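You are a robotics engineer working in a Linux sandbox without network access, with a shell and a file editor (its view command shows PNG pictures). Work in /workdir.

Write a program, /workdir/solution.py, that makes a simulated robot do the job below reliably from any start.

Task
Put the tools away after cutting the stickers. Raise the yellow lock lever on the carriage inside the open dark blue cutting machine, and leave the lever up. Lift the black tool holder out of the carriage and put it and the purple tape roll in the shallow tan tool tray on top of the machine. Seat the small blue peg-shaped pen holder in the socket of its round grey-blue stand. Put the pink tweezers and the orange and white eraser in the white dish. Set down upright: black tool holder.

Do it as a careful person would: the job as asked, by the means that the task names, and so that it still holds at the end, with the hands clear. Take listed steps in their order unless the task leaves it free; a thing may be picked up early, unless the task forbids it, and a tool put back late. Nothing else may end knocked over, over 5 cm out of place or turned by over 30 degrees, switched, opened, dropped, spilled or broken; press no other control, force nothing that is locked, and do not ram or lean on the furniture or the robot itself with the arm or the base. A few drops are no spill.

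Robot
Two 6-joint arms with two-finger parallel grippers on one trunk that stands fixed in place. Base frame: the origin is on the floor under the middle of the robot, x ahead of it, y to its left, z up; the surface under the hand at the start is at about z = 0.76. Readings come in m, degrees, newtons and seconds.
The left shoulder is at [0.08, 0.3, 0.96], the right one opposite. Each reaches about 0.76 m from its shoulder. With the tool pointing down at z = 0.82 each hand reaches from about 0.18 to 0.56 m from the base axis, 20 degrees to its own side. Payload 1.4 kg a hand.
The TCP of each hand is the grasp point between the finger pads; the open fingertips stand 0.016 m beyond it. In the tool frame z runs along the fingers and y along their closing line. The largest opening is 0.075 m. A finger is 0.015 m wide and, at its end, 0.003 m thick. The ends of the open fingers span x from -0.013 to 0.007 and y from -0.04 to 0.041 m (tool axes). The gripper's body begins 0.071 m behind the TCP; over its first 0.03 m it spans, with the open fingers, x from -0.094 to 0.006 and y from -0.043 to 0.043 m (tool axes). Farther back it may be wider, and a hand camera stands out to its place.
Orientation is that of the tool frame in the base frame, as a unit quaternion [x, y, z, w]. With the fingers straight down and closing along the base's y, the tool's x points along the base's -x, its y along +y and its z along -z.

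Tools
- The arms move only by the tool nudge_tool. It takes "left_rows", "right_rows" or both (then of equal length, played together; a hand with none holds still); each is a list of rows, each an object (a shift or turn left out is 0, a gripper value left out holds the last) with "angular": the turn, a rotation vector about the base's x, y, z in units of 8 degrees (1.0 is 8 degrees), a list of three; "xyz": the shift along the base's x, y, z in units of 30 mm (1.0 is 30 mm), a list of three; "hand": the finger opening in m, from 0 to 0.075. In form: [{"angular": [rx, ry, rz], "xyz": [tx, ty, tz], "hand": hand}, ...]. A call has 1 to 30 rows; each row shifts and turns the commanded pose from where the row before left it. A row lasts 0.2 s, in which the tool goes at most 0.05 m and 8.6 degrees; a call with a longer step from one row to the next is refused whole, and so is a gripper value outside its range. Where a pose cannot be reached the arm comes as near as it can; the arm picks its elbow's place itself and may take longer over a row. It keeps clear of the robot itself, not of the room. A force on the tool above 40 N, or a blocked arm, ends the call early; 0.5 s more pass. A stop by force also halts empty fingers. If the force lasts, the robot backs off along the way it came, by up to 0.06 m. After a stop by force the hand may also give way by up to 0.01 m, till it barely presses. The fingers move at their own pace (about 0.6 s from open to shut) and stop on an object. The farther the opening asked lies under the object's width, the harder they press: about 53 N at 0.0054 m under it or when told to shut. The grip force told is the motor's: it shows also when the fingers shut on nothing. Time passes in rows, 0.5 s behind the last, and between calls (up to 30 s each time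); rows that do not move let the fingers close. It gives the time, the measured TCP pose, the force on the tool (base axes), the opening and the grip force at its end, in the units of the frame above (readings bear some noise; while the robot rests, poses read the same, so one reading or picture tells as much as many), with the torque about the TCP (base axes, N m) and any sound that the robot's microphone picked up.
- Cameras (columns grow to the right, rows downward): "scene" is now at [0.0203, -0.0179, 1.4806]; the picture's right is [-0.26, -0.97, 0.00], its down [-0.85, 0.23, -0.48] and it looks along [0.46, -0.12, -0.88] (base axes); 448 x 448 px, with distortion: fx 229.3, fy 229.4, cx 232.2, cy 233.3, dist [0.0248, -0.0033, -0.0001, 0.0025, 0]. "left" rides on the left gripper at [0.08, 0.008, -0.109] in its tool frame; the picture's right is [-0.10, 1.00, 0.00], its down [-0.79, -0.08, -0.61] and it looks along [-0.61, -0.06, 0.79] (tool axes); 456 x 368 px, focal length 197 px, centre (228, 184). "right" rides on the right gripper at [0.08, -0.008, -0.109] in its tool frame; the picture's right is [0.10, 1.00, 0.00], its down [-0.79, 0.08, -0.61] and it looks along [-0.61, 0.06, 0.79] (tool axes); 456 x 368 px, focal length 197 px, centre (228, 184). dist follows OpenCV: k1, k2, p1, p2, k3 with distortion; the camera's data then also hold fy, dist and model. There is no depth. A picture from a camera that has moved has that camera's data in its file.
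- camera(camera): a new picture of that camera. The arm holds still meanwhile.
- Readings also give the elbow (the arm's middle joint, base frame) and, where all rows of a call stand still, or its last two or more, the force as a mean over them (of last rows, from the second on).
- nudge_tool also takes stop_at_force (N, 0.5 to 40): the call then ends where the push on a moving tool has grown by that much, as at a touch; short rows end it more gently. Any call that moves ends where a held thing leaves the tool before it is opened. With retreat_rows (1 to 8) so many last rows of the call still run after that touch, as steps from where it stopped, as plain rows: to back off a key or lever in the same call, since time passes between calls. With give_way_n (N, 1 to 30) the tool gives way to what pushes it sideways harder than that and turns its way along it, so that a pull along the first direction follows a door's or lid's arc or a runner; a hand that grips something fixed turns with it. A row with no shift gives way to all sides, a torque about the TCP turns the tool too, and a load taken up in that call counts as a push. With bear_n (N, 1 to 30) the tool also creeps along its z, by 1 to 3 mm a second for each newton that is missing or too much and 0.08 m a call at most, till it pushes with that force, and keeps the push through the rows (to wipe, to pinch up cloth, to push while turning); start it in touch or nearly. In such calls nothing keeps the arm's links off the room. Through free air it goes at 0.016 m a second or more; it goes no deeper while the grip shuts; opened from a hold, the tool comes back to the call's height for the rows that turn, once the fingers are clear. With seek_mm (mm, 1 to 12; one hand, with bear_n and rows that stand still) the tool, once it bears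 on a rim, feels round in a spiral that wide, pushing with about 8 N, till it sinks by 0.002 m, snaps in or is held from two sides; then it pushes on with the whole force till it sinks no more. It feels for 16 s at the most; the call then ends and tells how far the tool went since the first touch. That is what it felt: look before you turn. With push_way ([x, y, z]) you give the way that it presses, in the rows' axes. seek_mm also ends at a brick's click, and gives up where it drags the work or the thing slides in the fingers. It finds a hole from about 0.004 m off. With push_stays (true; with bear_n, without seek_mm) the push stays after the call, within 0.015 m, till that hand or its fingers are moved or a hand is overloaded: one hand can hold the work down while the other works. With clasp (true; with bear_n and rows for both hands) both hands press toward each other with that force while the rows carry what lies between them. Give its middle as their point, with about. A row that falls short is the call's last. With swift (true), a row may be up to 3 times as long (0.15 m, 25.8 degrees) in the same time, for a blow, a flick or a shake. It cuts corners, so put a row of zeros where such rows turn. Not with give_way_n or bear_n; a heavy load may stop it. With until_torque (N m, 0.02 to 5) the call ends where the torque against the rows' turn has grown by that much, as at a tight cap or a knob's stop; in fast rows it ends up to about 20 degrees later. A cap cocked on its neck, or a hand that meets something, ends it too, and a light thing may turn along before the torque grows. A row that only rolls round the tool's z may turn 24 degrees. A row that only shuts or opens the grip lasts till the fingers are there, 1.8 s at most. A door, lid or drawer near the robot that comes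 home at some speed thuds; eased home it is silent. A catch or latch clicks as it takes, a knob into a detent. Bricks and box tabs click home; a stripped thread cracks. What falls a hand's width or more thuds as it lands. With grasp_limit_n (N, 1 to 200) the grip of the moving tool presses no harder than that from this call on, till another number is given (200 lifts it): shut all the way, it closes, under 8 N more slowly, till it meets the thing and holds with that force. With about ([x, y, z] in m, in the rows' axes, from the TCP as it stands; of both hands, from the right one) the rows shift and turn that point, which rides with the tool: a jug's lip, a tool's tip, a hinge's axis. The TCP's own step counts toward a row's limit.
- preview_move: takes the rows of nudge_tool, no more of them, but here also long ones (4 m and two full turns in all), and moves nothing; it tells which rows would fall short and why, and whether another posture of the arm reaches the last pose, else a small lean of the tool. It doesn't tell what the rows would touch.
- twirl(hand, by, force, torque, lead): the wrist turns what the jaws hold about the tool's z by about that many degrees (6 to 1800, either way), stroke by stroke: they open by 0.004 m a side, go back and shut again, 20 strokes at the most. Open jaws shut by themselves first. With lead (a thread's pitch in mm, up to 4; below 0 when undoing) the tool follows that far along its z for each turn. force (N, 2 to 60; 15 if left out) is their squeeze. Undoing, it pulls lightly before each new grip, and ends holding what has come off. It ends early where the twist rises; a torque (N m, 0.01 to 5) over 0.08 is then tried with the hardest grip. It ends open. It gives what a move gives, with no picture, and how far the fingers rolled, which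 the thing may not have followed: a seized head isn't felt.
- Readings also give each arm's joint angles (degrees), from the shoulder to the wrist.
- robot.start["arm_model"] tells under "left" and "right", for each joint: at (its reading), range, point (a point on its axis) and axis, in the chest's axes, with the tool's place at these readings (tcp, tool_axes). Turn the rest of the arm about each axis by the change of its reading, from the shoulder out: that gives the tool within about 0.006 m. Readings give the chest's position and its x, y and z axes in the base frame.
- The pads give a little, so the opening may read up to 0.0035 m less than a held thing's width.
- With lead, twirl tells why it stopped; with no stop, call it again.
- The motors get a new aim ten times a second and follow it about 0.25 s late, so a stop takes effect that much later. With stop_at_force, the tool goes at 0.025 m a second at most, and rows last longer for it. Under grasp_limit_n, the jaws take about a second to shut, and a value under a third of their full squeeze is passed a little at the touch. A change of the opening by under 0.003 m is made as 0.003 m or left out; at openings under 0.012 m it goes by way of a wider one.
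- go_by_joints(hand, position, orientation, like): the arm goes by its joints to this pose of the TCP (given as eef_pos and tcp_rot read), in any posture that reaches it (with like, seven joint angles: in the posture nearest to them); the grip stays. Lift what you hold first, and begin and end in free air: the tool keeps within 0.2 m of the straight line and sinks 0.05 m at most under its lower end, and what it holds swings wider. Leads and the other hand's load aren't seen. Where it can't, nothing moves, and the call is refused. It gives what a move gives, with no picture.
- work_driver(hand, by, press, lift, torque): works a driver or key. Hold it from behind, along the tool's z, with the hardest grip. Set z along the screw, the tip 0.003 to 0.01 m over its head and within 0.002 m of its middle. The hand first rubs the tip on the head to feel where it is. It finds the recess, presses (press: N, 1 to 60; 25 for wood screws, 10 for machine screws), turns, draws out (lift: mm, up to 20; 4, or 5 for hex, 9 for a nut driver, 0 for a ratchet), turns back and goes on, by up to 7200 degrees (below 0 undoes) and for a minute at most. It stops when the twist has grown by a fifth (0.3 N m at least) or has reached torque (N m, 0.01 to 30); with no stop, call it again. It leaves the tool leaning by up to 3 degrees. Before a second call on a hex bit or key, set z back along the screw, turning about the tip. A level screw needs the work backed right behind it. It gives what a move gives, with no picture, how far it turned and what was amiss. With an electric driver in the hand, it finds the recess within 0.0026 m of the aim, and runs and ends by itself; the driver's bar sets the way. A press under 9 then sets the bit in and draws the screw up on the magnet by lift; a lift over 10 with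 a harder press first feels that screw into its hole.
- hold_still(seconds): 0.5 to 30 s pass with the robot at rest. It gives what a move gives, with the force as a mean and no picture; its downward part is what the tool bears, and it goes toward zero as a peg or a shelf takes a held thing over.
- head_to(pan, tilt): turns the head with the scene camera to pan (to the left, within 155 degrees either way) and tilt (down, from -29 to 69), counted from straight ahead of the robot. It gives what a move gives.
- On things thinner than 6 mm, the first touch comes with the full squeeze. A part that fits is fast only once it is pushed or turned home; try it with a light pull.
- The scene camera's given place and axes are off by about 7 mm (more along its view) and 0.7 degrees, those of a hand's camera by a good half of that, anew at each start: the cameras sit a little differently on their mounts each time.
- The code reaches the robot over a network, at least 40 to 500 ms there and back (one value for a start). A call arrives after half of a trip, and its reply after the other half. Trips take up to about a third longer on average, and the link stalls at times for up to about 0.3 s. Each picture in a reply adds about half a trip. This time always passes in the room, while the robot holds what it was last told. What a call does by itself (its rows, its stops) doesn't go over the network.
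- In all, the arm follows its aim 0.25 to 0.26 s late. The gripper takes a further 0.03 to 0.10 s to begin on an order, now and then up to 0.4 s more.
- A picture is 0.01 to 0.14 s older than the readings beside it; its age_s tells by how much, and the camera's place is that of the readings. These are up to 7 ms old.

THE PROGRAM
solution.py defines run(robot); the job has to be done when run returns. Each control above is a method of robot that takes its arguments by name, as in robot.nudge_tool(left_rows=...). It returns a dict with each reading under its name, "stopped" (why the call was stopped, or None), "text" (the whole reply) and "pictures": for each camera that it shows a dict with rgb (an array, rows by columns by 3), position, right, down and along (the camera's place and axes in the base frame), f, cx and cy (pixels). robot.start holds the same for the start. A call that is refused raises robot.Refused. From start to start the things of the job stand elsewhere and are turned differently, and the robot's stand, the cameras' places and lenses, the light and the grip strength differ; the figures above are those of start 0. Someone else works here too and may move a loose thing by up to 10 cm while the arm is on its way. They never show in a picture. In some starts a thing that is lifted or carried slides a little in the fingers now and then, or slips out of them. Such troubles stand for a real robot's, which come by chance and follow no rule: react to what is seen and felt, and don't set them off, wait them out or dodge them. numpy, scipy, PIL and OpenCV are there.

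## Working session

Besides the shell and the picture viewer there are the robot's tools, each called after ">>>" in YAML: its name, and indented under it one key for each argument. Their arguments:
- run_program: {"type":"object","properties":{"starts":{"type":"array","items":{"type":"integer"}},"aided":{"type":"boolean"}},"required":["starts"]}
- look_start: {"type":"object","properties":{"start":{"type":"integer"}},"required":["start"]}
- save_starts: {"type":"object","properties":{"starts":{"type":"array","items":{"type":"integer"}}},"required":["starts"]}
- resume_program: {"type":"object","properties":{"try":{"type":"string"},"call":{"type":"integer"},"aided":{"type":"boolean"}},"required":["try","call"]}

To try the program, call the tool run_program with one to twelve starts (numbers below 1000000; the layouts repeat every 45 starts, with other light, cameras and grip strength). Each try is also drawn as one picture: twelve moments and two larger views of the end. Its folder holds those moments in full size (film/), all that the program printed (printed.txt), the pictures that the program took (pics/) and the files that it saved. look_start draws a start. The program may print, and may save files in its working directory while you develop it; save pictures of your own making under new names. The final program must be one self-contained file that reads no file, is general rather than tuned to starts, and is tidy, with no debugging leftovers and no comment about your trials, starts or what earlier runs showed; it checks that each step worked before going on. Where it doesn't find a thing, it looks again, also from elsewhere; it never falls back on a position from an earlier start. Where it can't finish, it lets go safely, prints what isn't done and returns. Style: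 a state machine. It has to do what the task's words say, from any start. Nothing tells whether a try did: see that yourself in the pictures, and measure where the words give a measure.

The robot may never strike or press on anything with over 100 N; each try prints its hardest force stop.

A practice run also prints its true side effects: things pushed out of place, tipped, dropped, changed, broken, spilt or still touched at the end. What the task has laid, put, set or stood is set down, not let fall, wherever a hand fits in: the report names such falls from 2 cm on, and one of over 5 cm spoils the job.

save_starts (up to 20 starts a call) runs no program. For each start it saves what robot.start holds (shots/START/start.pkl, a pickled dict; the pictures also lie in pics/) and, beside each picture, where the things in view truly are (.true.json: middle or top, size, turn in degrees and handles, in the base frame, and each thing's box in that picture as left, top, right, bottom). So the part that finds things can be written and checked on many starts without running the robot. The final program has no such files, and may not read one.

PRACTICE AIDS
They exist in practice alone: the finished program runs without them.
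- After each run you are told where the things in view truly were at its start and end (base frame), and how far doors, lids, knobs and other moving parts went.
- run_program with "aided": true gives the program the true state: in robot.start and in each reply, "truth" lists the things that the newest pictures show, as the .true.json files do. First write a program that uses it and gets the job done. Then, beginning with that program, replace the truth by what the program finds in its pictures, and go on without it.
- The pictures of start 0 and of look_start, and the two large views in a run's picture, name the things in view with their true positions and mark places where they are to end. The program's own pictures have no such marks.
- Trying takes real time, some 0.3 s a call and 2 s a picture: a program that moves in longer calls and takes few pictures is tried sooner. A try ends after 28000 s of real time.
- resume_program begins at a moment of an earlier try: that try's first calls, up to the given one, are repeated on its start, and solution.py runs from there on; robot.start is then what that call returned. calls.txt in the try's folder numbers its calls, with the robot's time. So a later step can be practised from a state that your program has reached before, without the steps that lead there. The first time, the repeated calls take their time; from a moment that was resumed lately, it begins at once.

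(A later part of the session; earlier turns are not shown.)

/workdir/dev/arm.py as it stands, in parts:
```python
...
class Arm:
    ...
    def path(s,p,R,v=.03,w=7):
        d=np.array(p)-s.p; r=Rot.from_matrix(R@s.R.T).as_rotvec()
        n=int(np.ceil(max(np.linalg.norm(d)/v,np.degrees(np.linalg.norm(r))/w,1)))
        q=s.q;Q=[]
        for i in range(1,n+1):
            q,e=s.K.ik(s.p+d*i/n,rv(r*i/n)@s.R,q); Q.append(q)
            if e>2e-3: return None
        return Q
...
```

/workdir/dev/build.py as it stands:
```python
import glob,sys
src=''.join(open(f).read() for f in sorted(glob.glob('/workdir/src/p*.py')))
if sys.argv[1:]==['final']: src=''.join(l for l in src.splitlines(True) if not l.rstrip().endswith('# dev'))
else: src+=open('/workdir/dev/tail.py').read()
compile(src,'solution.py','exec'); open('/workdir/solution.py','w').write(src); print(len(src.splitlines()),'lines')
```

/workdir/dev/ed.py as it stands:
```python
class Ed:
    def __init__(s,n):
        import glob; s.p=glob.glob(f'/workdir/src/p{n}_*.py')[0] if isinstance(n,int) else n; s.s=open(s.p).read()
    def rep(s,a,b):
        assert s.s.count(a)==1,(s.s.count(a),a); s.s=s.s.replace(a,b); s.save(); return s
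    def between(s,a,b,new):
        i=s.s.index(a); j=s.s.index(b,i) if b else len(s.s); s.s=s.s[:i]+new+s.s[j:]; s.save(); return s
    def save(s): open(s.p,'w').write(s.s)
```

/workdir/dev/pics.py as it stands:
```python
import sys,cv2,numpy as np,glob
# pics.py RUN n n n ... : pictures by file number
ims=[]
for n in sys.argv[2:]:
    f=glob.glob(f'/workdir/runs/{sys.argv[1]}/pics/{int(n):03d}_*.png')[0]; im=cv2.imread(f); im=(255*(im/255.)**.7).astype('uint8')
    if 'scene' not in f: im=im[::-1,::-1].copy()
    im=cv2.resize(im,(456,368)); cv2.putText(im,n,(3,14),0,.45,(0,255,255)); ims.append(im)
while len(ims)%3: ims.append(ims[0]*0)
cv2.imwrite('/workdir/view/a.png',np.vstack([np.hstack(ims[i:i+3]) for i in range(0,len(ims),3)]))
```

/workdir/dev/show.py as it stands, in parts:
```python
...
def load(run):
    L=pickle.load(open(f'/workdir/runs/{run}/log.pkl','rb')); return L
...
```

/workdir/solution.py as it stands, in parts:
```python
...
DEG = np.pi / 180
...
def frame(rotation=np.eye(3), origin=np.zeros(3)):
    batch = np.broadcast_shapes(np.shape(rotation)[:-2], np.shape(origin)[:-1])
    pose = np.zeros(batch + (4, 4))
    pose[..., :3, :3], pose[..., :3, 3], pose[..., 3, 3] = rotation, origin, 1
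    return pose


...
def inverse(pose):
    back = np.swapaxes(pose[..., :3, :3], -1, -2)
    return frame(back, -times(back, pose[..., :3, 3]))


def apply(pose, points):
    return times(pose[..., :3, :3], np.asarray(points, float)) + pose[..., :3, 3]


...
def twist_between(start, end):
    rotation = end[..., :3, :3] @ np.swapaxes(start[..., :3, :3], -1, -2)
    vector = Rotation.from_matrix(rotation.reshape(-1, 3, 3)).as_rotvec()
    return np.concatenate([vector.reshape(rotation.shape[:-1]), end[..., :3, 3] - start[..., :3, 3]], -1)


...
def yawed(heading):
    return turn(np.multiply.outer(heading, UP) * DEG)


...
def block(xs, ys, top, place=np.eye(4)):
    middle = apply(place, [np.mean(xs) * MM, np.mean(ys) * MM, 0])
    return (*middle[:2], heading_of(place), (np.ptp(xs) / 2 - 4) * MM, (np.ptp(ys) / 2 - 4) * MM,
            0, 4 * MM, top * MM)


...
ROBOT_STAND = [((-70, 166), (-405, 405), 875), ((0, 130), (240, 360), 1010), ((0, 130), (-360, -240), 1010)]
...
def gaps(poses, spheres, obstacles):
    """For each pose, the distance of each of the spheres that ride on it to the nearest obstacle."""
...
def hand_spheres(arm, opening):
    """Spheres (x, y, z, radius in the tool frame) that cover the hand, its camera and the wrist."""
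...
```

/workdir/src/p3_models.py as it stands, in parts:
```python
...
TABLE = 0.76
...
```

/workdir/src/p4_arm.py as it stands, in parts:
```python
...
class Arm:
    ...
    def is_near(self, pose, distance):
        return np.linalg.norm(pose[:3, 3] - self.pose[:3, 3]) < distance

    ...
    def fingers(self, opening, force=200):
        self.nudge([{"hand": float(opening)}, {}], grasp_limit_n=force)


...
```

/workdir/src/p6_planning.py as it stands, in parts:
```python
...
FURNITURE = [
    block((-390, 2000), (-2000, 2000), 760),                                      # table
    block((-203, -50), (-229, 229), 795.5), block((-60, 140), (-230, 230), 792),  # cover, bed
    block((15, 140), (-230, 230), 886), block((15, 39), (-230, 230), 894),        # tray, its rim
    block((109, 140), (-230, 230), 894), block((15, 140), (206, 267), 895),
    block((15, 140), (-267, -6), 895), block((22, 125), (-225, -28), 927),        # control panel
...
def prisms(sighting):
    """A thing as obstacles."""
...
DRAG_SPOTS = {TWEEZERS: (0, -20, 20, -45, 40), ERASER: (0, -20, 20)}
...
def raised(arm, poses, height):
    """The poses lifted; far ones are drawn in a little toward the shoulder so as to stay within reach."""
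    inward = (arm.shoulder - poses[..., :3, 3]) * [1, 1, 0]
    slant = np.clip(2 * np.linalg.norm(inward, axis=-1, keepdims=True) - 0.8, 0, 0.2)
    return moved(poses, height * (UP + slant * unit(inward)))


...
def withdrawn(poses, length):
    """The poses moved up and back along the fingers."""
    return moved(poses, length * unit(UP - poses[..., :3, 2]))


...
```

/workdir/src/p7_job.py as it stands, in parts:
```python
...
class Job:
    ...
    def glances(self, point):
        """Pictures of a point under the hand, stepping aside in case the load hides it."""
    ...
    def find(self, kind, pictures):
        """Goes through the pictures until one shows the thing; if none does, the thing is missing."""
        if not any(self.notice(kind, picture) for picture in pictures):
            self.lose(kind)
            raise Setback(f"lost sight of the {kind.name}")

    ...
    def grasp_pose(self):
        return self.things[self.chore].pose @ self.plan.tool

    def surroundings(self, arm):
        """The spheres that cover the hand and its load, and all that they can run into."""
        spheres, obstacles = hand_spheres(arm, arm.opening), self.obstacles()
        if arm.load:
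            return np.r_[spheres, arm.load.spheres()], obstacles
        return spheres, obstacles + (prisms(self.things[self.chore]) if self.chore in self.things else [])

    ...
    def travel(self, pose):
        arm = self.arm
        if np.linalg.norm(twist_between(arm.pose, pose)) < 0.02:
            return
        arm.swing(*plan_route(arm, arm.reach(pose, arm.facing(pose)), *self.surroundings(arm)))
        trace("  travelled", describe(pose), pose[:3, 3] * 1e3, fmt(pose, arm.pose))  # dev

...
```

>>> resume_program:
  try: "runs/044_start210"
  call: 138
  aided: true

```text
start 210: the program ran to its end; ended at 534 s after 110 calls; force stops 0; side effects: none; picture: runs/048_start210/film.png
truly, at the start (base frame, m): washi tape middle [0.411, 0.407, 0.767], turned 32.0 degrees; plotter tool tray top [0.653, 0.1, 0.886], turned -90.0 degrees; holder lock lever middle [0.578, -0.004, 0.84], turned to 0.0 degrees (shut 0.0, open 75.0); contour holder middle [0.579, 0.01, 0.829], turned -90.0 degrees; pen holder middle [0.387, 0.316, 0.785], turned -117.0 degrees; holder stand top [0.34, 0.1, 0.764], turned -90.0 degrees; sorting dish middle [0.445, -0.366, 0.781], turned 175.0 degrees; eraser middle [0.327, -0.38, 0.766], turned 102.0 degrees; tweezer leg middle [0.344, -0.138, 0.765], turned to -0.0 degrees (shut 0.0, open 3.0); holder stand middle [0.34, 0.1, 0.775], turned -90.0 degrees; home key middle [0.621, -0.182, 0.91], slid to -0.0 (shut 0.0, open 0.002); start key middle [0.621, -0.14, 0.91], slid to -0.0 (shut 0.0, open 0.002); notebook cover middle [0.612, -0.458, 0.772], turned to -0.0 degrees (shut 0.0, open 180.0); flowered notebook middle [0.612, -0.458, 0.765], turned -104.0 degrees; feed key middle [0.621, -0.098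, 0.91], slid to -0.0 (shut 0.0, open 0.002); plotter control panel middle [0.653, -0.126, 0.911], turned to 12.0 degrees (shut 12.0, open 62.0)
truly, at the end (base frame, m): washi tape middle [0.651, 0.071, 0.893], turned 16.0 degrees; plotter tool tray top [0.653, 0.1, 0.886], turned -90.0 degrees; contour holder middle [0.651, 0.171, 0.911], turned -128.0 degrees; pen holder middle [0.341, 0.1, 0.789], turned -97.0 degrees; holder stand top [0.341, 0.1, 0.764], turned -90.0 degrees; craft tweezers middle [0.443, -0.397, 0.796], turned 46.0 degrees; sorting dish middle [0.445, -0.366, 0.781], turned 175.0 degrees; eraser middle [0.437, -0.359, 0.777], turned -129.0 degrees; tweezer leg middle [0.435, -0.4, 0.798], turned to -0.0 degrees (shut 0.0, open 3.0); data lead connector middle [0.557, 0.564, 0.764], turned 117.0 degrees
truly, parts that move: holder lock lever turns from 0 (shut) to 75 (open) degrees: 0 at the start, 0 to 75 on the way, 75 at the end; tweezer leg turns from 0 (shut) to 3 (open) degrees: -0 at the start, -0 to 3.2 on the way, -0 at the end; home key slides from 0 (shut) to 2 (open) mm: -0 at the start, -0 to -0 on the way, -0 at the end; start key slides from 0 (shut) to 2 (open) mm: -0 at the start, -0 to -0 on the way, -0 at the end; notebook cover turns from 0 (shut) to 180 (open) degrees: -0 at the start, -0 to -0 on the way, -0 at the end; feed key slides from 0 (shut) to 2 (open) mm: -0 at the start, -0 to -0 on the way, -0 at the end; plotter control panel turns from 12 (shut) to 62 (open) degrees: 12 at the start, 12 to 12 on the way, 12 at the end; plotter carriage slides from -52 (shut) to 252 (open) mm: 92.2 at the start, 92.2 to 92.2 on the way, 92.2 at the end
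Setback: not all is in the dish
```

```bash
cd /workdir && grep -v "look\|travelled\|stretch" runs/048_start210/out.txt | cut -c1-150 | head -70
```

```text
  0    0 == prepare None
 12  326 == survey None
 14  328   saw dish 0.96 [-135 -368  780] hd 0   
 14  328   not seen tweezers None
 16  330   not seen tweezers None
 18  332   not seen tweezers 0.32 [-244.3 -149.6  763. ]
 20  335   not seen tweezers None
 22  338   not seen tweezers None
 22  338 == choose None
 22  338 == approach tweezers
 22  338 == hunt tweezers
 26  350   saw dish 0.85 [-134 -365  780] hd 0   
 26  350   not seen tweezers None
 29  361   saw dish 0.92 [-135 -372  780] hd 0   
 29  361   not seen tweezers 0.38 [  55.4 -420.8  763. ]
 33  378   saw dish 0.70 [-134 -363  780] hd 0   
 33  378   not seen tweezers 0.31 [  43.8 -474.5  765.1]
 36  388   not seen dish 0.38 [  8.4 465.2 780.5]
 36  388   not seen tweezers None
 40  402   saw dish 0.52 [-129 -360  780] hd 0   err [5.1 6. ]
 40  402   saw tweezers 0.65 [-239 -138  765] hd 78  EDGE err [ -4.8 -10.6]
 40  402 == approach tweezers
 42  407   not seen tweezers None
 42  407   saw tweezers 0.80* [-235 -127  765] hd 76  EDGE err [-1.   0.4]
 42  407 plan right 3:76/29
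 44  411   saw tweezers 0.58 [-239 -131  765] hd 79  EDGE err [-5.4 -4.1]
 44  411 == grasp tweezers
 47  415   saw tweezers 0.52 [-238 -133  765] hd 76  EDGE err [-3.6 -5.8]
 53  423   sink [ 0.7 -0.7 -0.   2.8  1.6  3.9]
 54  424   closing [ 1.1 -1.1 -0.6  2.6  0.9  3.2]
 55  425   closed 1.1 [ 0.9 -0.9 -0.5  1.5  0.7  3.1]
 56  428   SLIDE? tool xyz, tilt [ 2.  -4.1 -0.3 90.5] w 1.1
 56  428 == carry tweezers
 57  433   SLIDE? tool xyz, tilt [-2.4 -3.9 -0.5 74.3] w 1.1
 58  433   load err [-4.4  0.7 -1. ] tilt est 16.7 true 91 w 1.1
 58  433   saw dish 0.94* [-135 -369  780] hd 0   err [-1.  -2.6]
 58  433 == set_down tweezers
 62  440   sink [-0.2 -0.1  0.  -0.  -1.4  2.1]
 63  442   sink [-0.2 -0.4 -0.   0.7 -0.2  4. ]
 67  448 == check tweezers
 70  452   saw dish 1.00* [-133 -365  780] hd -0   err [0.8 1.2]
 70  452   saw dish 1.00* [-133 -365  780] hd -0   err [0.8 1.2]
 70  452 doubtful ['eraser', 'tweezers']
 70  452   not seen tweezers 0.37 [  19.1 -476.1  763. ]
 72  456   saw dish 0.98* [-133 -366  781] hd -0   err [ 1.1 -0. ]
 72  456   saw dish 0.98* [-133 -366  781] hd -0   err [ 1.1 -0. ]
 72  456 doubtful ['eraser']
 72  456   not seen eraser 0.35 [-251.9 -379.6  766. ]
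 74  459   saw dish 0.98* [-133 -366  781] hd -0   err [ 0.9 -0.4]
 74  459 doubtful ['eraser']
 74  459 SETBACK not all is in the dish
 74  459 == recover tweezers
 74  459 == survey tweezers
 77  467   saw dish 0.95 [-135 -367  780] hd 0   err [-1.5 -1. ]
 77  467   saw eraser 0.73 [-252 -388  766] hd 105   err [ 0.5 -7.8]
 77  467 == choose tweezers
 77  467 == approach eraser
 79  475   saw eraser 0.97* [-252 -380  766] hd 102   err [0.1 0.4]
 79  475 plan right 5:-78/26
 81  481   saw eraser 0.98* [-258 -383  767] hd 102   err [-6.4 -2.6]
 81  481 == grasp eraser
 84  484   saw eraser 0.93* [-258 -383  767] hd 102   err [-6.4 -3.5]
 92  496   sink [-0.6  0.5 -0.1 -2.1 -1.7  3.4]
 93  498   sink [-0.6  0.5  0.2 -2.1 -1.9  6. ]
 94  499   closing [-0.8  0.7  0.  -2.7 -1.1  2.2]
 95  501   closed 21.3 [-0.9  0.9 -0.2 -4.1 -1.4  3.3]
 96  504 == carry eraser
 97  511   SLIDE? tool xyz, tilt [ 3.8 -4.8  1.4 -0. ] w 21.3
 99  512   load err [-1.8  4.8  4. ] tilt est 10.2 true 10 w 21.3
 99  512   saw dish 0.95* [-134 -364  781] hd -0   err [0.4 2.4]
```

```bash
cd /workdir && echo '{"none":{}}' > dev/faults.json; grep -n "SETBACK" runs/045_start214/out.txt; awk '/== approach tweezers/{f=1} f' runs/045_start214/out.txt | cut -c1-170 | head -60; cat runs/044_start214/printed.txt
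```

```text
168:177  348 SETBACK the right arm was stopped: stopped in row 9 (right hand): the arm was blocked (arm near the robot's body); the commanded pose is now the measured one
162  294 == approach tweezers
162  294 == hunt tweezers
165  309   travelled -90/22 [-360.  -80.  930.] [-0.1 -0.1  0.1 -0.2 -0.5  0.8]
166  309   look left True 1.00 56 [ 0.4 -0.3  0.3  1.8  2.4 -0.8]
166  309   saw dish 0.61 [-218 -286  780] hd 0  err [3.8 1.4]
166  309   saw tweezers 0.87* [-352 -180  763] hd 84  err [-0.9 -1.1]
166  309 == approach tweezers
171  337   travelled 75/22 [-367.4 -238.  1000. ] [ 0.3 -0.3  0.1 -0.2 -0.2  0.6]
172  337   look right True 0.97 112 [ -3.    1.6  -0.7  11.5 -21.4  -5.7]
172  337   saw tweezers 0.98* [-351 -178  763] hd 84  err [-0.5  0.8]
172  337 plan right 20:84/8/r16
173  342   resync [-0.2  2.2  4.4 -6.8 -0.2 -0.2]
173  342   travelled 84/8/r16 [-345.6 -157.5  838.8] [-0.3 -0.1 -0.1  0.9  2.3 30.2]
174  342   look right True 1.00 33 [-0.4  0.2  0.   1.3 -1.2  0.7]
174  342   saw tweezers 0.91* [-352 -177  763] hd 84  err [-0.6  2. ]
174  342 == grasp tweezers
175  345   resync [ 0.2  2.3  4.5 -6.9  0.2  0.4]
175  345   travelled 84/8/r16 [-345.8 -156.3  838.6] [ 0.1  0.1  0.2  2.5  2.1 31.1]
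177  348 SETBACK the right arm was stopped: stopped in row 9 (right hand): the arm was blocked (arm near the robot's body); the commanded pose is now the measured one
177  348 == recover tweezers
178  351 == survey tweezers
182  365   saw dish 0.98 [-224 -288  780] hd 0  err [-1.7 -0.6]
182  365   saw eraser 0.67 [-300 -405  766] hd -30  err [-3.  -0.1]
182  365   not seen tweezers None
182  365 == choose tweezers
182  365 == approach tweezers
184  379   travelled 90/22 [-351.6 -237.   930. ] [ 0.9 -0.   0.2  1.4  3.   4.1]
186  380   look right True 0.96 106 [ 0.3 -0.   0.1 -0.   0.  -0.5]
186  380   saw tweezers 0.98* [-351 -178  763] hd 84  err [-0.3  1.1]
186  380 costs [None, None]
186  380 == drag tweezers
186  380 drag left 30/-25 [43.3 25.   0. ]
192  419   resync [-0.   3.1  4.6 -7.7 -0.5  0.4]
192  419   travelled 30/-25 [-348.8 -157.8  843.5] [ 0.1 -0.5 -0.4  4.2 -3.3 33.3]
193  419   look left False 1.00 14 [0. 0. 0. 0. 0. 0.]
193  419   saw tweezers 0.94* [-355 -179  765] hd 83  err [-3.6 -0.4]
195  426   resync [ 0.4  4.9  1.6 -6.3 -0.4  0.4]
199  433   sink [0.2 0.4 0.3 0.3 0.6 2.2]
200  434   sink [ 0.1  0.4 -0.  -0.   0.8  3. ]
201  436   sink [-0.2  0.8  0.3 -0.8 -0.3  5.9]
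203  443 == survey tweezers
207  456   saw dish 0.98 [-224 -287  780] hd 0  err [-1.5 -0.5]
207  456   saw eraser 0.69 [-300 -404  766] hd -33  err [-3.2  0.5]
207  456   saw tweezers 0.77 [-318 -156  763] hd 77  err [33.3 22.8]
207  456 == choose tweezers
207  456 == approach tweezers
210  473   travelled -60/22 [-347.7 -104.2  930. ] [-0.1  0.2  0.5  2.  -0.4  3.1]
212  474   look left True 1.00 119 [ 0.2 -0.2  0.1 -0.   0.9 -0.3]
212  474   saw tweezers 0.89* [-316 -161  763] hd 77  err [ 0.5 -2.2]
212  474 plan left 6:-103/41
213  479   travelled -103/41 [-312.9 -150.3  836.7] [ 0.4 -0.2  0.1  1.6  1.3  2.3]
214  479   look left True 0.92 34 [ 0.2 -0.2  0.1  1.3  0.9 -0.6]
214  479   saw tweezers 0.77* [-319 -167  763] hd 78  err [-2.9 -7.6]
214  479 == grasp tweezers
217  483   look left False 0.70 16 [0. 0. 0. 0. 0. 0.]
217  483   saw tweezers 0.80* [-319 -158  766] hd 77  err [-2.8  0.6]
226  496   sink [ 0.6  0.6  0.  -2.6  3.1  1.1]
227  497   sink [ 0.5  0.8  0.1 -2.9  2.9  3.8]
228  498   closing [ 1.   1.3  0.3 -2.1  4.  -0.3]
229  500   closed 9.1 [ 1.1  1.1  0.2 -2.1  3.9 -0.3]
Setback: the right arm was stopped: stopped in row 2 (right hand): the arm was blocked (hand on the robot's body); the commanded pose is now the measured one
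```

```bash
cd /workdir && python - <<'E'
import pickle,numpy as np
L=pickle.load(open('runs/045_start214/log.pkl','rb'))
for i in (171,173,175,176,177,178,190,191,192,195,196,199):
    n,kw,o=L[i]
    if n!='nudge_tool': continue
    side='right' if 'right_rows' in kw else 'left'
    print(i,side,len(kw[side+'_rows']),o[side+'_eef_pos'],o[side+'_joint angles'],o[side+'_ft_force'],o[side+'_elbow'],o['stopped'])
    print('    ',[l for l in o['text'].split('\n') if not l.startswith(('left_','right_','t:','chest','head','truth'))][:4])
print(L[0][2]['arm_model']['right'])
E
python dev/pics.py 045_start214 $(ls runs/045_start214/pics | grep png | sed 's/_.*//' | awk '$1+0>=180 && $1+0<=225' | head -9 | tr '\n' ' '); ls runs/045_start214/film
```

```text
171 right 23 [0.1686, -0.0957, 1.0008] [60.8, -19.7, 0.0, 116.3, 61.5, 84.7, -13.7] [1.0, 0.2, 0.7] [0.026, -0.3602, 1.209] None
     ["right joints allow a turn about the tool's z of: [140.0, -110.0]"]
173 right 21 [0.1779, 0.0089, 0.871] [62.8, 21.5, 0.0, 104.3, 49.5, 72.2, -20.9] [-0.5, -0.8, 1.4] [0.1131, -0.1961, 1.2058] None
     ["right hand out of reach, approached as far as the arm can: row 18 (row 18: the arm would meet the robot's body; short by 0.013 m and 0.0 degrees)", "right joints allow a turn about the tool's z of: [80.0, 0.0]"]
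175 right 11 [0.178, 0.0112, 0.8711] [62.9, 21.3, 0.0, 104.6, 48.8, 71.8, -21.0] [1.2, -1.0, 1.4] [0.113, -0.197, 1.2061] None
     ["right hand out of reach, approached as far as the arm can: row 9 (row 9: the arm would meet the robot's body; short by 0.014 m and 0.0 degrees)", "right joints allow a turn about the tool's z of: [80.0, 0.0]"]
176 right 2 [0.1772, 0.01, 0.8684] [62.8, 21.7, 0.0, 104.8, 48.7, 71.8, -21.0] [-0.7, -2.1, 0.1] [0.114, -0.1949, 1.2049] None
     ["right joints allow a turn about the tool's z of: [140.0, -40.0]"]
177 right 10 [0.181, 0.0069, 0.8086] [62.2, 28.1, 0.0, 110.7, 36.9, 72.0, -21.5] [0.0, 0.5, -0.9] [0.1269, -0.172, 1.1931] stopped in row 9 (right hand): the arm was blocked (arm near the robot's body); the commanded pose is now the measured one
     ["right joints allow a turn about the tool's z of: [140.0, -10.0]", 'stops so far: 1', "stopped in row 9 (right hand): the arm was blocked (arm near the robot's body); the commanded pose is now the measured one"]
178 right 9 [0.1863, 0.0055, 0.8451] [61.3, 24.3, 0.0, 106.9, 44.8, 72.0, -22.3] [0.9, 0.2, -2.3] [0.122, -0.1869, 1.201] None
     ["right joints allow a turn about the tool's z of: [150.0, -90.0]", 'stops so far: 1']
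190 left 30 [0.364, 0.253, 0.9572] [-4.9, 11.4, 0.0, 100.0, 66.7, 75.3, 45.9] [-2.3, 0.6, -0.4] [0.132, 0.3061, 1.2191] None
     ["left joints allow a turn about the tool's z of: [170.0, -70.0]", 'stops so far: 1']
191 left 30 [0.183, -0.014, 0.8773] [49.9, 22.6, 0.0, 109.7, 51.7, 65.4, 77.5] [1.2, -0.4, 2.3] [0.138, 0.2071, 1.204] None
     ["left hand out of reach, approached as far as the arm can: row 25 (row 25: the arm would meet the robot's body; short by 0.008 m and 0.0 degrees)", "left joints allow a turn about the tool's z of: [210.0, -30.0]", 'stops so far: 1']
192 left 1 [0.183, -0.0141, 0.8765] [49.9, 22.7, 0.0, 109.7, 51.6, 65.4, 77.6] [0.8, 0.1, 1.5] [0.138, 0.2071, 1.204] None
     ["left joints allow a turn about the tool's z of: [0.0, -10.0]", 'stops so far: 1']
195 left 23 [0.1792, -0.0117, 0.8224] [50.1, 28.3, 0.0, 116.0, 39.2, 65.3, 78.2] [0.9, 0.8, 2.0] [0.1532, 0.1881, 1.192] None
     ["left hand out of reach, approached as far as the arm can: row 14 (row 14: the arm would meet the robot's body; short by 0.004 m and 0.0 degrees)", "left joints allow a turn about the tool's z of: [0.0, -30.0]", 'stops so far: 1']
196 left 12 [0.177, -0.0113, 0.7937] [50.2, 33.0, 0.0, 117.1, 34.0, 64.9, 78.3] [0.1, 1.5, 1.0] [0.1651, 0.1742, 1.181] None
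     ["left joints allow a turn about the tool's z of: [130.0, -30.0]", 'stops so far: 1']
199 left 6 [0.1761, -0.0121, 0.7854] [50.3, 34.3, 0.0, 117.5, 32.2, 64.7, 78.7] [-0.4, 0.8, 2.7] [0.1679, 0.1701, 1.178] None
     ["left joints allow a turn about the tool's z of: [110.0, -30.0]", 'stops so far: 1']
{'at': [-0.3, 26.79, 0.0, 93.22, 59.67, 90.33, -0.31], 'range': [[-148.0, 173.0], [-88.0, 118.0], [0.0, 0.0], [2.0, 175.0], [-88.0, 88.0], [2.0, 178.0], [-118.0, 118.0]], 'point': [[0.06, -0.3, -0.0409], [0.08, -0.3001, 0.0], [0.08, -0.3001, 0.0], [0.199, -0.3007, 0.2357], [0.4412, -0.302, 0.1651], [0.4811, -0.3022, 0.0913], [0.4418, -0.3022, 0.0558]], 'axis': [[0.0, 0.0, 1.0], [0.0053, 1.0, 0.0], [0.0, 0.0, 0.0], [0.0053, 1.0, 0.0], [0.0053, 1.0, 0.0], [-1.0, 0.0053, -0.0056], [0.0055, -0.0059, -1.0]], 'slides': [False, False, False, False, False, False, False], 'tcp': [0.3985, -0.303, -0.0755], 'tool_axes': [[-1.0, -0.0001, -0.0055], [-0.0001, 1.0, -0.0059], [0.0055, -0.0059, -1.0]]}
00_0s.png
01_30s.png
02_69s.png
03_110s.png
04_152s.png
05_211s.png
06_275s.png
07_317s.png
08_399s.png
09_456s.png
10_539s.png
11_612s.png
```

View /workdir/runs/045_start214/film.png

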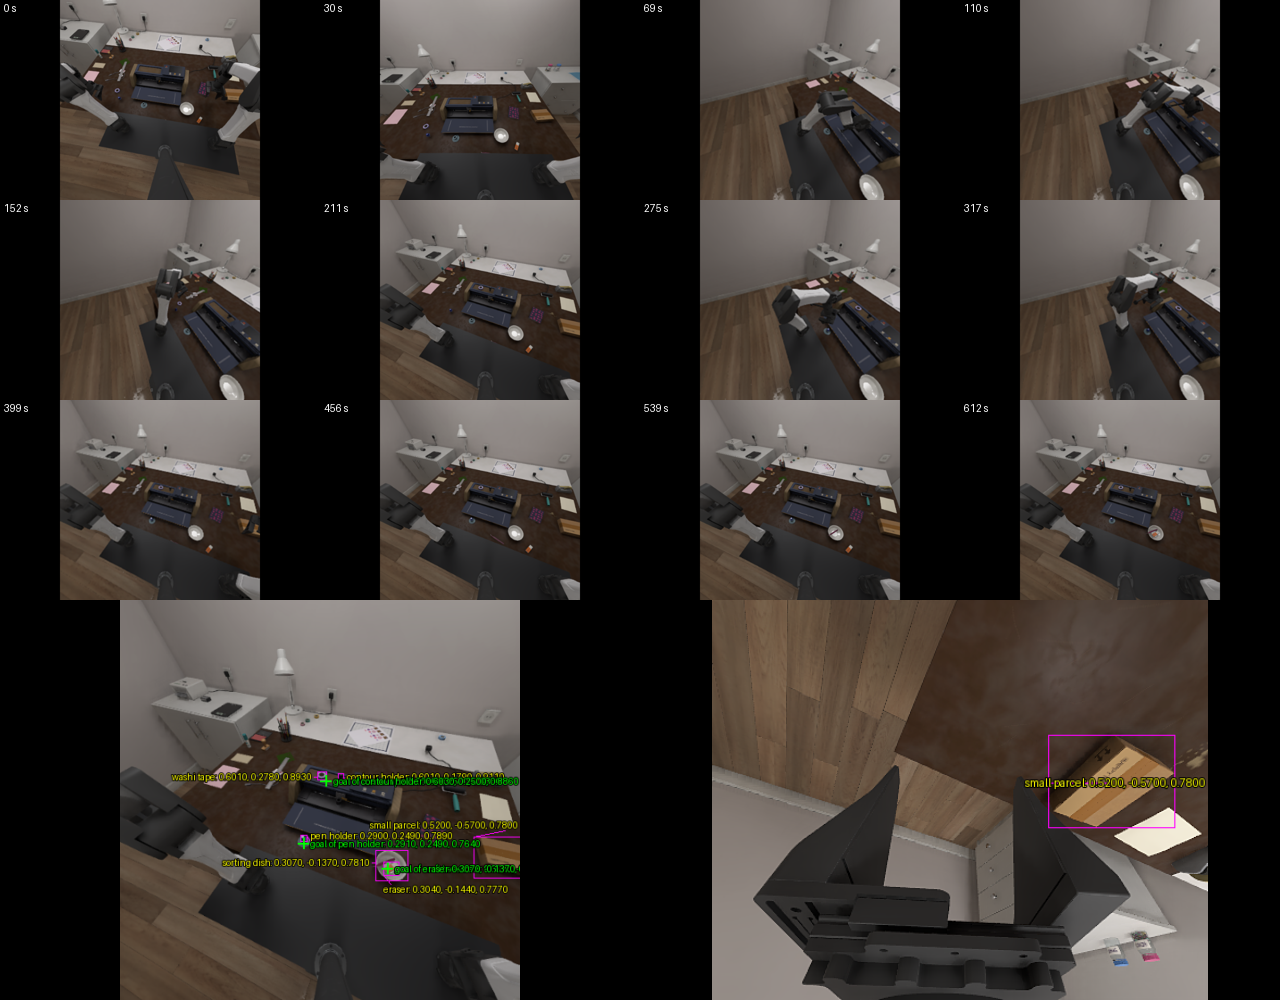

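```bash
cd /workdir && cat > /tmp/t.py <<'E'
import sys,pickle,numpy as np
sys.path.insert(0,'/workdir')
from solution import *
L=pickle.load(open('runs/045_start214/log.pkl','rb'))
M=None
for n,kw,o in L:
    for t in (o.get('truth',[]) or []) if not isinstance(o,str) else []:
        if t['name']=='craft plotter' and 'centre' in t and M is None: M=frame(yawed(t['yaw']+90),np.array([*t['centre'][:2],0])-yawed(t['yaw']+90)@[.032,0,0])
def rp(o,side): return frame(Rotation.from_quat(o[side+'_tcp_rot']).as_matrix(),o[side+'_eef_pos'])
class A: sign=-1
for side,look,calls in (('right',174,(174,175,176,177)),('left',193,(192,195,196,199,201))):
  A.sign=1 if side=='left' else -1
  e=L[look][2]['est']; corr=inverse(rp(L[look][2],side))@M@e['pose']
  print(side,'true-read',twist_between(rp(L[look][2],side),M@e['pose'])*([1/DEG]*3+[1e3]*3))
  for i in calls:
    o=L[i][2]; P=rp(o,side); w=o[side+'_gripper_width']; sp=hand_spheres(A,w)
    g=gaps(P,sp,[block(*ROBOT_STAND[0])]); g2=gaps(P@corr,sp,[block(*ROBOT_STAND[0])])
    print(i,'w %.0f read gap %.1f'%(w*1e3,g.min()*1e3),sp[g.argmin()]*1e3,'true gap %.1f'%(g2.min()*1e3),sp[g2.argmin()]*1e3, apply(P@corr,sp[g2.argmin(),:3])*1e3)
E
python /tmp/t.py; grep -h " plan " runs/0{39,41,42,43,45}*/out.txt 2>/dev/null | awk '{split($5,a,":"); print a[1]}' | sort -n | uniq -c | tr '\n' ';'; grep -n "ROBOT_STAND" src/*.py
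```

```text
      6 1;      1 2;      5 3;      4 4;      9 5;      3 6;      3 7;      5 8;      1 9;      1 10;      1 12;      1 13;      1 20;      1 54;src/p6_planning.py:24:ROBOT_STAND = [((-70, 166), (-405, 405), 875), ((0, 130), (240, 360), 1010), ((0, 130), (-360, -240), 1010)]
src/p6_planning.py:237:        allowed = np.minimum(gaps(arm.as_read(angles)[0], spheres, [block(*ROBOT_STAND[0])]),
src/p7_job.py:511:        return (FURNITURE + [block(*extent, self.arms[0].base) for extent in ROBOT_STAND]Traceback (most recent call last):
  File "/tmp/t.py", line 13, in <module>
    e=L[look][2]['est']; corr=inverse(rp(L[look][2],side))@M@e['pose']
                                      ~~^^^^^^^^^^^^^^^^^
  File "/tmp/t.py", line 9, in rp
    def rp(o,side): return frame(Rotation.from_quat(o[side+'_tcp_rot']).as_matrix(),o[side+'_eef_pos'])
                                                    ~^^^^^^^^^^^^^^^^^
KeyError: 'right_tcp_rot'
```

```bash
cd /workdir && sed -i "s/corr=inverse(rp(L\[look\]\[2\],side))/corr=inverse(rp(L[look-1][2],side))/; s/twist_between(rp(L\[look\]\[2\],side)/twist_between(rp(L[look-1][2],side)/; s/(174,175,176,177)/(173,175,176,177)/" /tmp/t.py && python /tmp/t.py
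```

```text
right true-read [ -3.5   1.5  -1.    7.6 -15.4  -1.3]
173 w 75 read gap -6.0 [-5. 39. 14.  2.] true gap -6.0 [-5. 39. 14.  2.] [145.3   4.7 867.7]
175 w 75 read gap -6.0 [-5. 39. 14.  2.] true gap -6.0 [-5. 39. 14.  2.] [145.5   6.9 867.8]
176 w 20 read gap -5.7 [ 5.  11.4 14.   2. ] true gap 1.7 [ 5.  11.4 14.   2. ] [169.7  -6.9 856.2]
177 w 20 read gap -3.3 [  0.   20.9 -45.    9. ] true gap 5.4 [ 5.  11.4 14.   2. ] [173.4 -10.  796.5]
left true-read [1.2 0.2 0.8 1.4 3.  0.3]
192 w 40 read gap -4.4 [ 5.  21.5 14.   2. ] true gap -3.2 [ 5.  21.5 14.   2. ] [164.8   2.5 866.1]
195 w 0 read gap 1.5 [ 5.   1.5 14.   2. ] true gap 2.9 [ 5.   1.5 14.   2. ] [170.9 -12.6 812. ]
196 w 0 read gap -0.8 [ 5.   1.5 14.   2. ] true gap 0.6 [ 5.   1.5 14.   2. ] [168.6 -12.2 783.4]
199 w 0 read gap -1.8 [ 5.   1.5 14.   2. ] true gap -0.4 [ 5.   1.5 14.   2. ] [167.6 -13.  775.2]
201 w 0 read gap -2.9 [ 5.   1.5 14.   2. ] true gap -1.5 [ 5.   1.5 14.   2. ] [166.5 -13.9 772.9]
```

```bash
cd /workdir && for f in runs/0[2-4]*/out.txt; do awk -v f=$f '/== approach/{c=$5} / plan (left|right)/{split($5,a,":"); if ((c=="tweezers"||c=="eraser") && a[1]>=11) print f,c,$4,$5}' $f; done | sed 's/runs\///; s/\/out.txt//' | tail -40; ls runs | sed 's/_.*//' | uniq -c | tr '\n' ';'; ls dev
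```

```text
021_start27 tweezers right 8/29
024_start24 tweezers right 78/29
024_start24 tweezers right 80/26
024_start29 tweezers right 35/26
024_start29 eraser right 74/23
024_start30 tweezers right 79/32
024_start30 tweezers right 78/29
025_start32 tweezers right 37/29
025_start32 tweezers right 20/32
025_start33 tweezers right 88/29
025_start33 tweezers right 82/29
025_start33 tweezers right 79/32
025_start33 eraser right 12/29
025_start33 eraser right 14/26
025_start34 tweezers right 50/-25/r8
025_start34 tweezers right 50/-25/r8
025_start34 tweezers right 49/-25/r8
025_start34 tweezers right 49/-25/r8
025_start34 tweezers right 49/-25/r8
025_start35 tweezers right 13/29
025_start35 tweezers right 9/29
025_start35 tweezers right 8/29
025_start35 eraser right 12/26
025_start37 tweezers right 30/29
025_start37 eraser right 23/23
027_start43 tweezers right 119/29
027_start43 eraser right 65/23
028_start23 eraser right 51/23
028_start23 eraser right 53/23
028_start23 eraser right 53/23
028_start40 tweezers right 90/26
028_start40 tweezers right 91/17
028_start40 eraser right 87/20
028_start42 tweezers right 68/29
028_start44 eraser right 15/23
034_start47 tweezers right 11:-74/47
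034_start47 eraser right 26:-9/54/r-12
036_start160 eraser left 18:-44/47
038_start124 tweezers right 13:84/27/r16
045_start214 tweezers right 20:84/8/r16
      1 002;      1 005;      1 006;      1 007;      6 008;      1 009;      1 010;      1 011;      1 012;      1 013;      6 014;      4 015;      1 016;      8 017;      8 018;      4 019;      6 020;      6 021;      1 022;      1 023;      6 024;      6 025;      1 026;      4 027;      6 028;      1 029;     10 030;      4 031;      4 032;      3 033;     10 034;     12 035;      4 036;     12 037;      8 038;      1 039;     12 040;      1 041;      2 042;     12 043;     12 044;      2 045;      1 047;      1 048;__pycache__
arm.py
ba.py
ba2.py
ba4.pkl
black.pkl
build.py
core.py
data.py
dish.pkl
ed.py
ends.py
f.sh
faults.json
g.sh
grip.py
grip2.py
harness.py
holder.pkl
hough.py
jan.py
kin.py
lag.npy
lib.py
lying.pkl
mach.py
model.pkl
mont.py
mounts.pkl
ortho.py
pics.py
reach.py
rows.pkl
rows2.pkl
rp.py
sfm.py
show.py
sim.py
sum.sh
t1.py
t10.py
t11.py
t12.py
t13.py
t14.py
t15.py
t16.py
t17.py
t18.py
t19.py
t2.py
t20.py
t21.py
t22.py
t23.py
t24.py
t25.py
t26.py
t27.py
t28.py
t29.py
t3.py
t30.py
t31.py
t32.py
t33.py
t34.py
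t35.py
t36.py
t4.py
t40.py
t41.py
t42.py
t43.py
t44.py
t45.py
t46.py
t47.py
t48.py
t49.py
t5.py
t50.py
t51.py
t52.py
t53.py
t54.py
t6.py
t60.py
t61.py
t62.py
t7.py
t70.py
t71.py
t72.py
t73.py
t74.py
t75.py
t76.py
t77.py
t78.py
t79.py
t8.py
t80.py
t81.py
t82.py
t9.py
t90.py
t91.py
t92.py
t93.py
t94.py
t95.py
t96.py
t_edge.py
tab.py
tail.py
tray.pkl
truth.py
upright.pkl
vis.py
```

```bash
cd /workdir && python - <<'E'
import sys
sys.path.insert(0,'dev')
from ed import Ed
e=Ed(7)
e.rep('''                self.tries[self.chore] += 1
                setbacks += 1
''','''                if state in (self.extract, self.grasp):
                    self.failures[self.chore].append(self.arm.pose)
                self.tries[self.chore] += 1
                setbacks += 1
''')
e.rep('''        if not free:
            self.failures[kind].append(pose)
''','''        if not free:
''')
e.rep('''            self.failures[self.chore].append(arm.pose)
            arm.fingers(load.grip.opening)''','''            arm.fingers(load.grip.opening)''')
e.rep('''            if kind in DRAG_SPOTS and planned.floor == TABLE and (not self.plan or len(self.failures[kind]) == 2):
''','''            if kind in DRAG_SPOTS and planned.floor == TABLE and self.is_hard_to_grip():
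''')
e.rep('''            self.travel(raised(self.arm, self.grasp_pose(), 0.06))
            self.find(kind, self.glances(planned.middle))''','''            self.close_in(raised(self.arm, self.grasp_pose(), 0.06), self.plan.load.grip.opening)
            self.find(kind, self.glances(planned.middle))''')
e.rep('''        arm.fingers(0.04)
        self.travel(raised(arm, start, 0.06))
''','''        arm.fingers(0.04)
        self.close_in(withdrawn(start, 0.065), 0)
''')
e.rep('''        if np.linalg.norm(twist_between(arm.pose, raised(arm, self.grasp_pose(), 0.06))[3:]) > 0.02:
            self.travel(raised(arm, self.grasp_pose(), 0.06))
        arm.fingers(self.plan.load.grip.opening)
''','''        arm.fingers(self.plan.load.grip.opening)
        if not arm.is_near(raised(arm, self.grasp_pose(), 0.06), 0.02):
            self.travel(raised(arm, self.grasp_pose(), 0.06))
''')
e.rep('''        return (FURNITURE + [block(*extent, self.arms[0].base) for extent in ROBOT_STAND]
                + [row for thing in things if thing.kind not in left_out for row in prisms(thing)])
''','''        return (FURNITURE + self.own_stand()
                + [row for thing in things if thing.kind not in left_out for row in prisms(thing)])

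    def own_stand(self):
        return [block(*extent, self.arms[0].base) for extent in ROBOT_STAND]

    def is_hard_to_grip(self):
        """Whether no grip suits the thing where it lies, two have failed, or the best would graze the robot."""
        if not self.plan or len(self.failures[self.chore]) == 2:
            return True
        spheres = hand_spheres(self.plan.arm, self.plan.load.grip.opening)
        return self.tries[self.chore] < 2 and gaps(self.grasp_pose(), spheres, self.own_stand()).min() < 0.01
''')
e.rep('''    def park(self, arm):
''','''    def close_in(self, pose, opening):
        """Takes the empty hand to a pose near the work; where room is short, with the fingers at this opening."""
        if gaps(pose, *self.surroundings(self.arm)).min() < 0.012:
            self.arm.fingers(opening)
        self.travel(pose)

    def park(self, arm):
''')
E
echo '{"drill":["tweezers",0]}' > dev/faults.json; python dev/build.py; cat dev/sum.sh
```

```text
2248 lines
# usage: sum.sh RUNPREFIX
for d in /workdir/runs/$1_start*; do echo "--- ${d##*/}: $(grep -h "SETBACK\|INJECT\|SLIDE\|resync\|heard\|Error\|cpu\|== put_aside\|== hunt" $d/out.txt | sed 's/  */ /g; s/SLIDE? tool xyz, tilt/SL/; s/^ //' | cut -d' ' -f1,3- | cut -c1-90 | tr '\n' ';' | cut -c1-${2:-700})"; done
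```

>>> run_program:
  starts: [214,34,124,169]
  aided: true

```text
start 214: the program ran to its end; ended at 295 s after 117 calls; force stops 0; side effects: none; picture: runs/049_start214/film.png
truly, at the start (base frame, m): washi tape middle [0.397, 0.551, 0.767], turned 11.0 degrees; plotter tool tray top [0.603, 0.25, 0.886], turned -90.0 degrees; contour holder middle [0.529, 0.16, 0.829], turned -90.0 degrees; pen holder middle [0.308, 0.48, 0.785], turned 101.0 degrees; holder stand top [0.29, 0.25, 0.764], turned -90.0 degrees; sorting dish middle [0.307, -0.137, 0.781], turned -165.0 degrees; eraser middle [0.232, -0.255, 0.766], turned -31.0 degrees; notebook cover middle [0.562, -0.308, 0.772], turned to -0.0 degrees (shut 0.0, open 180.0); flowered notebook middle [0.562, -0.308, 0.765], turned -104.0 degrees; small parcel middle [0.52, -0.57, 0.78], turned -85.0 degrees; data lead connector middle [0.507, 0.714, 0.764], turned 117.0 degrees; data lead middle [0.585, 0.619, 0.763]; holder stand middle [0.29, 0.25, 0.775], turned -90.0 degrees; data lead connector middle [0.585, 0.708, 0.764], turned 134.0 degrees; plotter control panel middle [0.603, 0.024, 0.911], turned to 12.0 degrees (shut 12.0, open 62.0); brayer middle [0.793, -0.416, 0.773], turned -86.0 degrees
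truly, at the end (base frame, m): washi tape middle [0.397, 0.551, 0.767], turned 11.0 degrees; plotter tool tray top [0.603, 0.25, 0.886], turned -90.0 degrees; contour holder middle [0.529, 0.16, 0.829], turned -90.0 degrees; pen holder middle [0.308, 0.48, 0.785], turned 101.0 degrees; holder stand top [0.29, 0.25, 0.764], turned -90.0 degrees; craft tweezers middle [0.3, -0.107, 0.794], turned 136.0 degrees; sorting dish middle [0.307, -0.137, 0.781], turned -165.0 degrees; eraser middle [0.305, -0.143, 0.776], turned -40.0 degrees; small parcel middle [0.52, -0.57, 0.78], turned -85.0 degrees
truly, parts that move: notebook cover turns from 0 (shut) to 180 (open) degrees: -0 at the start, -0 to -0 on the way, -0 at the end; plotter control panel turns from 12 (shut) to 62 (open) degrees: 12 at the start, 12 to 12 on the way, 12 at the end; plotter carriage slides from -52 (shut) to 252 (open) mm: 90 at the start, 90 to 90 on the way, 90 at the end; plotter front cover turns from 0 (shut) to 120 (open) degrees: 119.6 at the start, 119.6 to 119.6 on the way, 119.6 at the end; power key slides from 0 (shut) to 2 (open) mm: -0 at the start, -0 to -0 on the way, -0 at the end; feed key slides from 0 (shut) to 2 (open) mm: -0 at the start, -0 to -0 on the way, -0 at the end; start key slides from 0 (shut) to 2 (open) mm: -0 at the start, -0 to -0 on the way, -0 at the end; home key slides from 0 (shut) to 2 (open) mm: -0 at the start, -0 to -0 on the way, -0 at the end
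Setback: not all is in the dish

start 34: the program ran to its end; ended at 312 s after 120 calls; force stops 0; side effects: none; picture: runs/049_start34/film.png
truly, at the start (base frame, m): washi tape middle [0.397, 0.551, 0.767], turned 11.0 degrees; plotter tool tray top [0.603, 0.25, 0.886], turned -90.0 degrees; contour holder middle [0.529, 0.16, 0.829], turned -90.0 degrees; pen holder middle [0.308, 0.48, 0.785], turned 101.0 degrees; holder stand top [0.29, 0.25, 0.764], turned -90.0 degrees; sorting dish middle [0.307, -0.137, 0.781], turned -165.0 degrees; eraser middle [0.232, -0.255, 0.766], turned -31.0 degrees; notebook cover middle [0.562, -0.308, 0.772], turned to -0.0 degrees (shut 0.0, open 180.0); flowered notebook middle [0.562, -0.308, 0.765], turned -104.0 degrees; small parcel middle [0.52, -0.57, 0.78], turned -85.0 degrees; data lead connector middle [0.507, 0.714, 0.764], turned 117.0 degrees; home key middle [0.571, -0.032, 0.91], slid to -0.0 (shut 0.0, open 0.002); data lead middle [0.585, 0.619, 0.763]; holder stand middle [0.29, 0.25, 0.775], turned -90.0 degrees; data lead connector middle [0.585, 0.708, 0.764], turned 134.0 degrees; plotter control panel middle [0.603, 0.024, 0.911], turned to 12.0 degrees (shut 12.0, open 62.0)
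truly, at the end (base frame, m): washi tape middle [0.397, 0.551, 0.767], turned 11.0 degrees; plotter tool tray top [0.603, 0.25, 0.886], turned -90.0 degrees; contour holder middle [0.529, 0.16, 0.829], turned -90.0 degrees; pen holder middle [0.308, 0.48, 0.785], turned 101.0 degrees; holder stand top [0.29, 0.25, 0.764], turned -90.0 degrees; craft tweezers middle [0.265, -0.112, 0.794], turned 110.0 degrees; sorting dish middle [0.255, -0.142, 0.781], turned -168.0 degrees; eraser middle [0.247, -0.143, 0.776], turned 120.0 degrees; small parcel middle [0.52, -0.57, 0.78], turned -85.0 degrees
truly, parts that move: notebook cover turns from 0 (shut) to 180 (open) degrees: -0 at the start, -0 to -0 on the way, -0 at the end; home key slides from 0 (shut) to 2 (open) mm: -0 at the start, -0 to -0 on the way, -0 at the end; plotter control panel turns from 12 (shut) to 62 (open) degrees: 12 at the start, 12 to 12 on the way, 12 at the end; plotter carriage slides from -52 (shut) to 252 (open) mm: 90 at the start, 90 to 90 on the way, 90 at the end; plotter front cover turns from 0 (shut) to 120 (open) degrees: 119.6 at the start, 119.6 to 119.6 on the way, 119.6 at the end; power key slides from 0 (shut) to 2 (open) mm: -0 at the start, -0 to -0 on the way, -0 at the end; holder lock lever turns from 0 (shut) to 75 (open) degrees: 0 at the start, 0 to 0 on the way, 0 at the end; feed key slides from 0 (shut) to 2 (open) mm: -0 at the start, -0 to -0 on the way, -0 at the end
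Setback: not all is in the dish

start 124: the program ran to its end; ended at 322 s after 114 calls; force stops 0; side effects: none; picture: runs/049_start124/film.png
truly, at the start (base frame, m): washi tape middle [0.397, 0.551, 0.767], turned 11.0 degrees; plotter tool tray top [0.603, 0.25, 0.886], turned -90.0 degrees; contour holder middle [0.529, 0.16, 0.829], turned -90.0 degrees; pen holder middle [0.308, 0.48, 0.785], turned 101.0 degrees; holder stand top [0.29, 0.25, 0.764], turned -90.0 degrees; sorting dish middle [0.307, -0.137, 0.781], turned -165.0 degrees; eraser middle [0.232, -0.255, 0.766], turned -31.0 degrees; notebook cover middle [0.562, -0.308, 0.772], turned to -0.0 degrees (shut 0.0, open 180.0); flowered notebook middle [0.562, -0.308, 0.765], turned -104.0 degrees; data lead connector middle [0.507, 0.714, 0.764], turned 117.0 degrees; home key middle [0.571, -0.032, 0.91], slid to -0.0 (shut 0.0, open 0.002); small parcel middle [0.52, -0.57, 0.78], turned -85.0 degrees; data lead middle [0.585, 0.619, 0.763]; holder stand middle [0.29, 0.25, 0.775], turned -90.0 degrees; plotter control panel middle [0.603, 0.024, 0.911], turned to 12.0 degrees (shut 12.0, open 62.0); data lead connector middle [0.585, 0.708, 0.764], turned 134.0 degrees
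truly, at the end (base frame, m): washi tape middle [0.397, 0.551, 0.767], turned 11.0 degrees; plotter tool tray top [0.603, 0.25, 0.886], turned -90.0 degrees; contour holder middle [0.529, 0.16, 0.829], turned -90.0 degrees; pen holder middle [0.308, 0.48, 0.785], turned 101.0 degrees; holder stand top [0.29, 0.25, 0.764], turned -90.0 degrees; craft tweezers middle [0.299, -0.114, 0.793], turned 146.0 degrees; sorting dish middle [0.307, -0.137, 0.781], turned -165.0 degrees; eraser middle [0.304, -0.147, 0.777], turned -30.0 degrees; small parcel middle [0.52, -0.57, 0.78], turned -85.0 degrees
truly, parts that move: notebook cover turns from 0 (shut) to 180 (open) degrees: -0 at the start, -0 to -0 on the way, -0 at the end; home key slides from 0 (shut) to 2 (open) mm: -0 at the start, -0 to -0 on the way, -0 at the end; plotter control panel turns from 12 (shut) to 62 (open) degrees: 12 at the start, 12 to 12 on the way, 12 at the end; plotter carriage slides from -52 (shut) to 252 (open) mm: 90 at the start, 90 to 90 on the way, 90 at the end; plotter front cover turns from 0 (shut) to 120 (open) degrees: 119.6 at the start, 119.6 to 119.6 on the way, 119.6 at the end; power key slides from 0 (shut) to 2 (open) mm: -0 at the start, -0 to -0 on the way, -0 at the end; feed key slides from 0 (shut) to 2 (open) mm: -0 at the start, -0 to -0 on the way, -0 at the end; start key slides from 0 (shut) to 2 (open) mm: -0 at the start, -0 to -0 on the way, -0 at the end
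Setback: not all is in the dish

start 169: the program ran to its end; ended at 320 s after 117 calls; force stops 0; side effects: none; picture: runs/049_start169/film.png
truly, at the start (base frame, m): washi tape middle [0.397, 0.551, 0.767], turned 11.0 degrees; plotter tool tray top [0.603, 0.25, 0.886], turned -90.0 degrees; contour holder middle [0.529, 0.16, 0.829], turned -90.0 degrees; pen holder middle [0.308, 0.48, 0.785], turned 101.0 degrees; holder stand top [0.29, 0.25, 0.764], turned -90.0 degrees; sorting dish middle [0.307, -0.137, 0.781], turned -165.0 degrees; eraser middle [0.232, -0.255, 0.766], turned -31.0 degrees; notebook cover middle [0.562, -0.308, 0.772], turned to -0.0 degrees (shut 0.0, open 180.0); flowered notebook middle [0.562, -0.308, 0.765], turned -104.0 degrees; small parcel middle [0.52, -0.57, 0.78], turned -85.0 degrees; data lead connector middle [0.507, 0.714, 0.764], turned 117.0 degrees; home key middle [0.571, -0.032, 0.91], slid to -0.0 (shut 0.0, open 0.002); data lead middle [0.585, 0.619, 0.763]; holder stand middle [0.29, 0.25, 0.775], turned -90.0 degrees; data lead connector middle [0.585, 0.708, 0.764], turned 134.0 degrees; plotter control panel middle [0.603, 0.024, 0.911], turned to 12.0 degrees (shut 12.0, open 62.0)
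truly, at the end (base frame, m): washi tape middle [0.397, 0.551, 0.767], turned 11.0 degrees; plotter tool tray top [0.603, 0.25, 0.886], turned -90.0 degrees; contour holder middle [0.529, 0.16, 0.829], turned -90.0 degrees; pen holder middle [0.308, 0.48, 0.785], turned 101.0 degrees; holder stand top [0.29, 0.25, 0.764], turned -90.0 degrees; craft tweezers middle [0.295, -0.162, 0.793], turned 40.0 degrees; sorting dish middle [0.307, -0.137, 0.781], turned -164.0 degrees; eraser middle [0.3, -0.127, 0.777], turned 36.0 degrees; small parcel middle [0.52, -0.57, 0.78], turned -85.0 degrees; tweezer leg middle [0.29, -0.165, 0.799], turned to -0.0 degrees (shut 0.0, open 3.0)
truly, parts that move: notebook cover turns from 0 (shut) to 180 (open) degrees: -0 at the start, -0 to -0 on the way, -0 at the end; home key slides from 0 (shut) to 2 (open) mm: -0 at the start, -0 to -0 on the way, -0 at the end; plotter control panel turns from 12 (shut) to 62 (open) degrees: 12 at the start, 12 to 12 on the way, 12 at the end; plotter carriage slides from -52 (shut) to 252 (open) mm: 90 at the start, 90 to 90 on the way, 90 at the end; plotter front cover turns from 0 (shut) to 120 (open) degrees: 119.6 at the start, 119.6 to 119.6 on the way, 119.6 at the end; power key slides from 0 (shut) to 2 (open) mm: -0 at the start, -0 to -0 on the way, -0 at the end; holder lock lever turns from 0 (shut) to 75 (open) degrees: 0 at the start, 0 to 0 on the way, 0 at the end; feed key slides from 0 (shut) to 2 (open) mm: -0 at the start, -0 to -0 on the way, -0 at the end
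Setback: not all is in the dish
```

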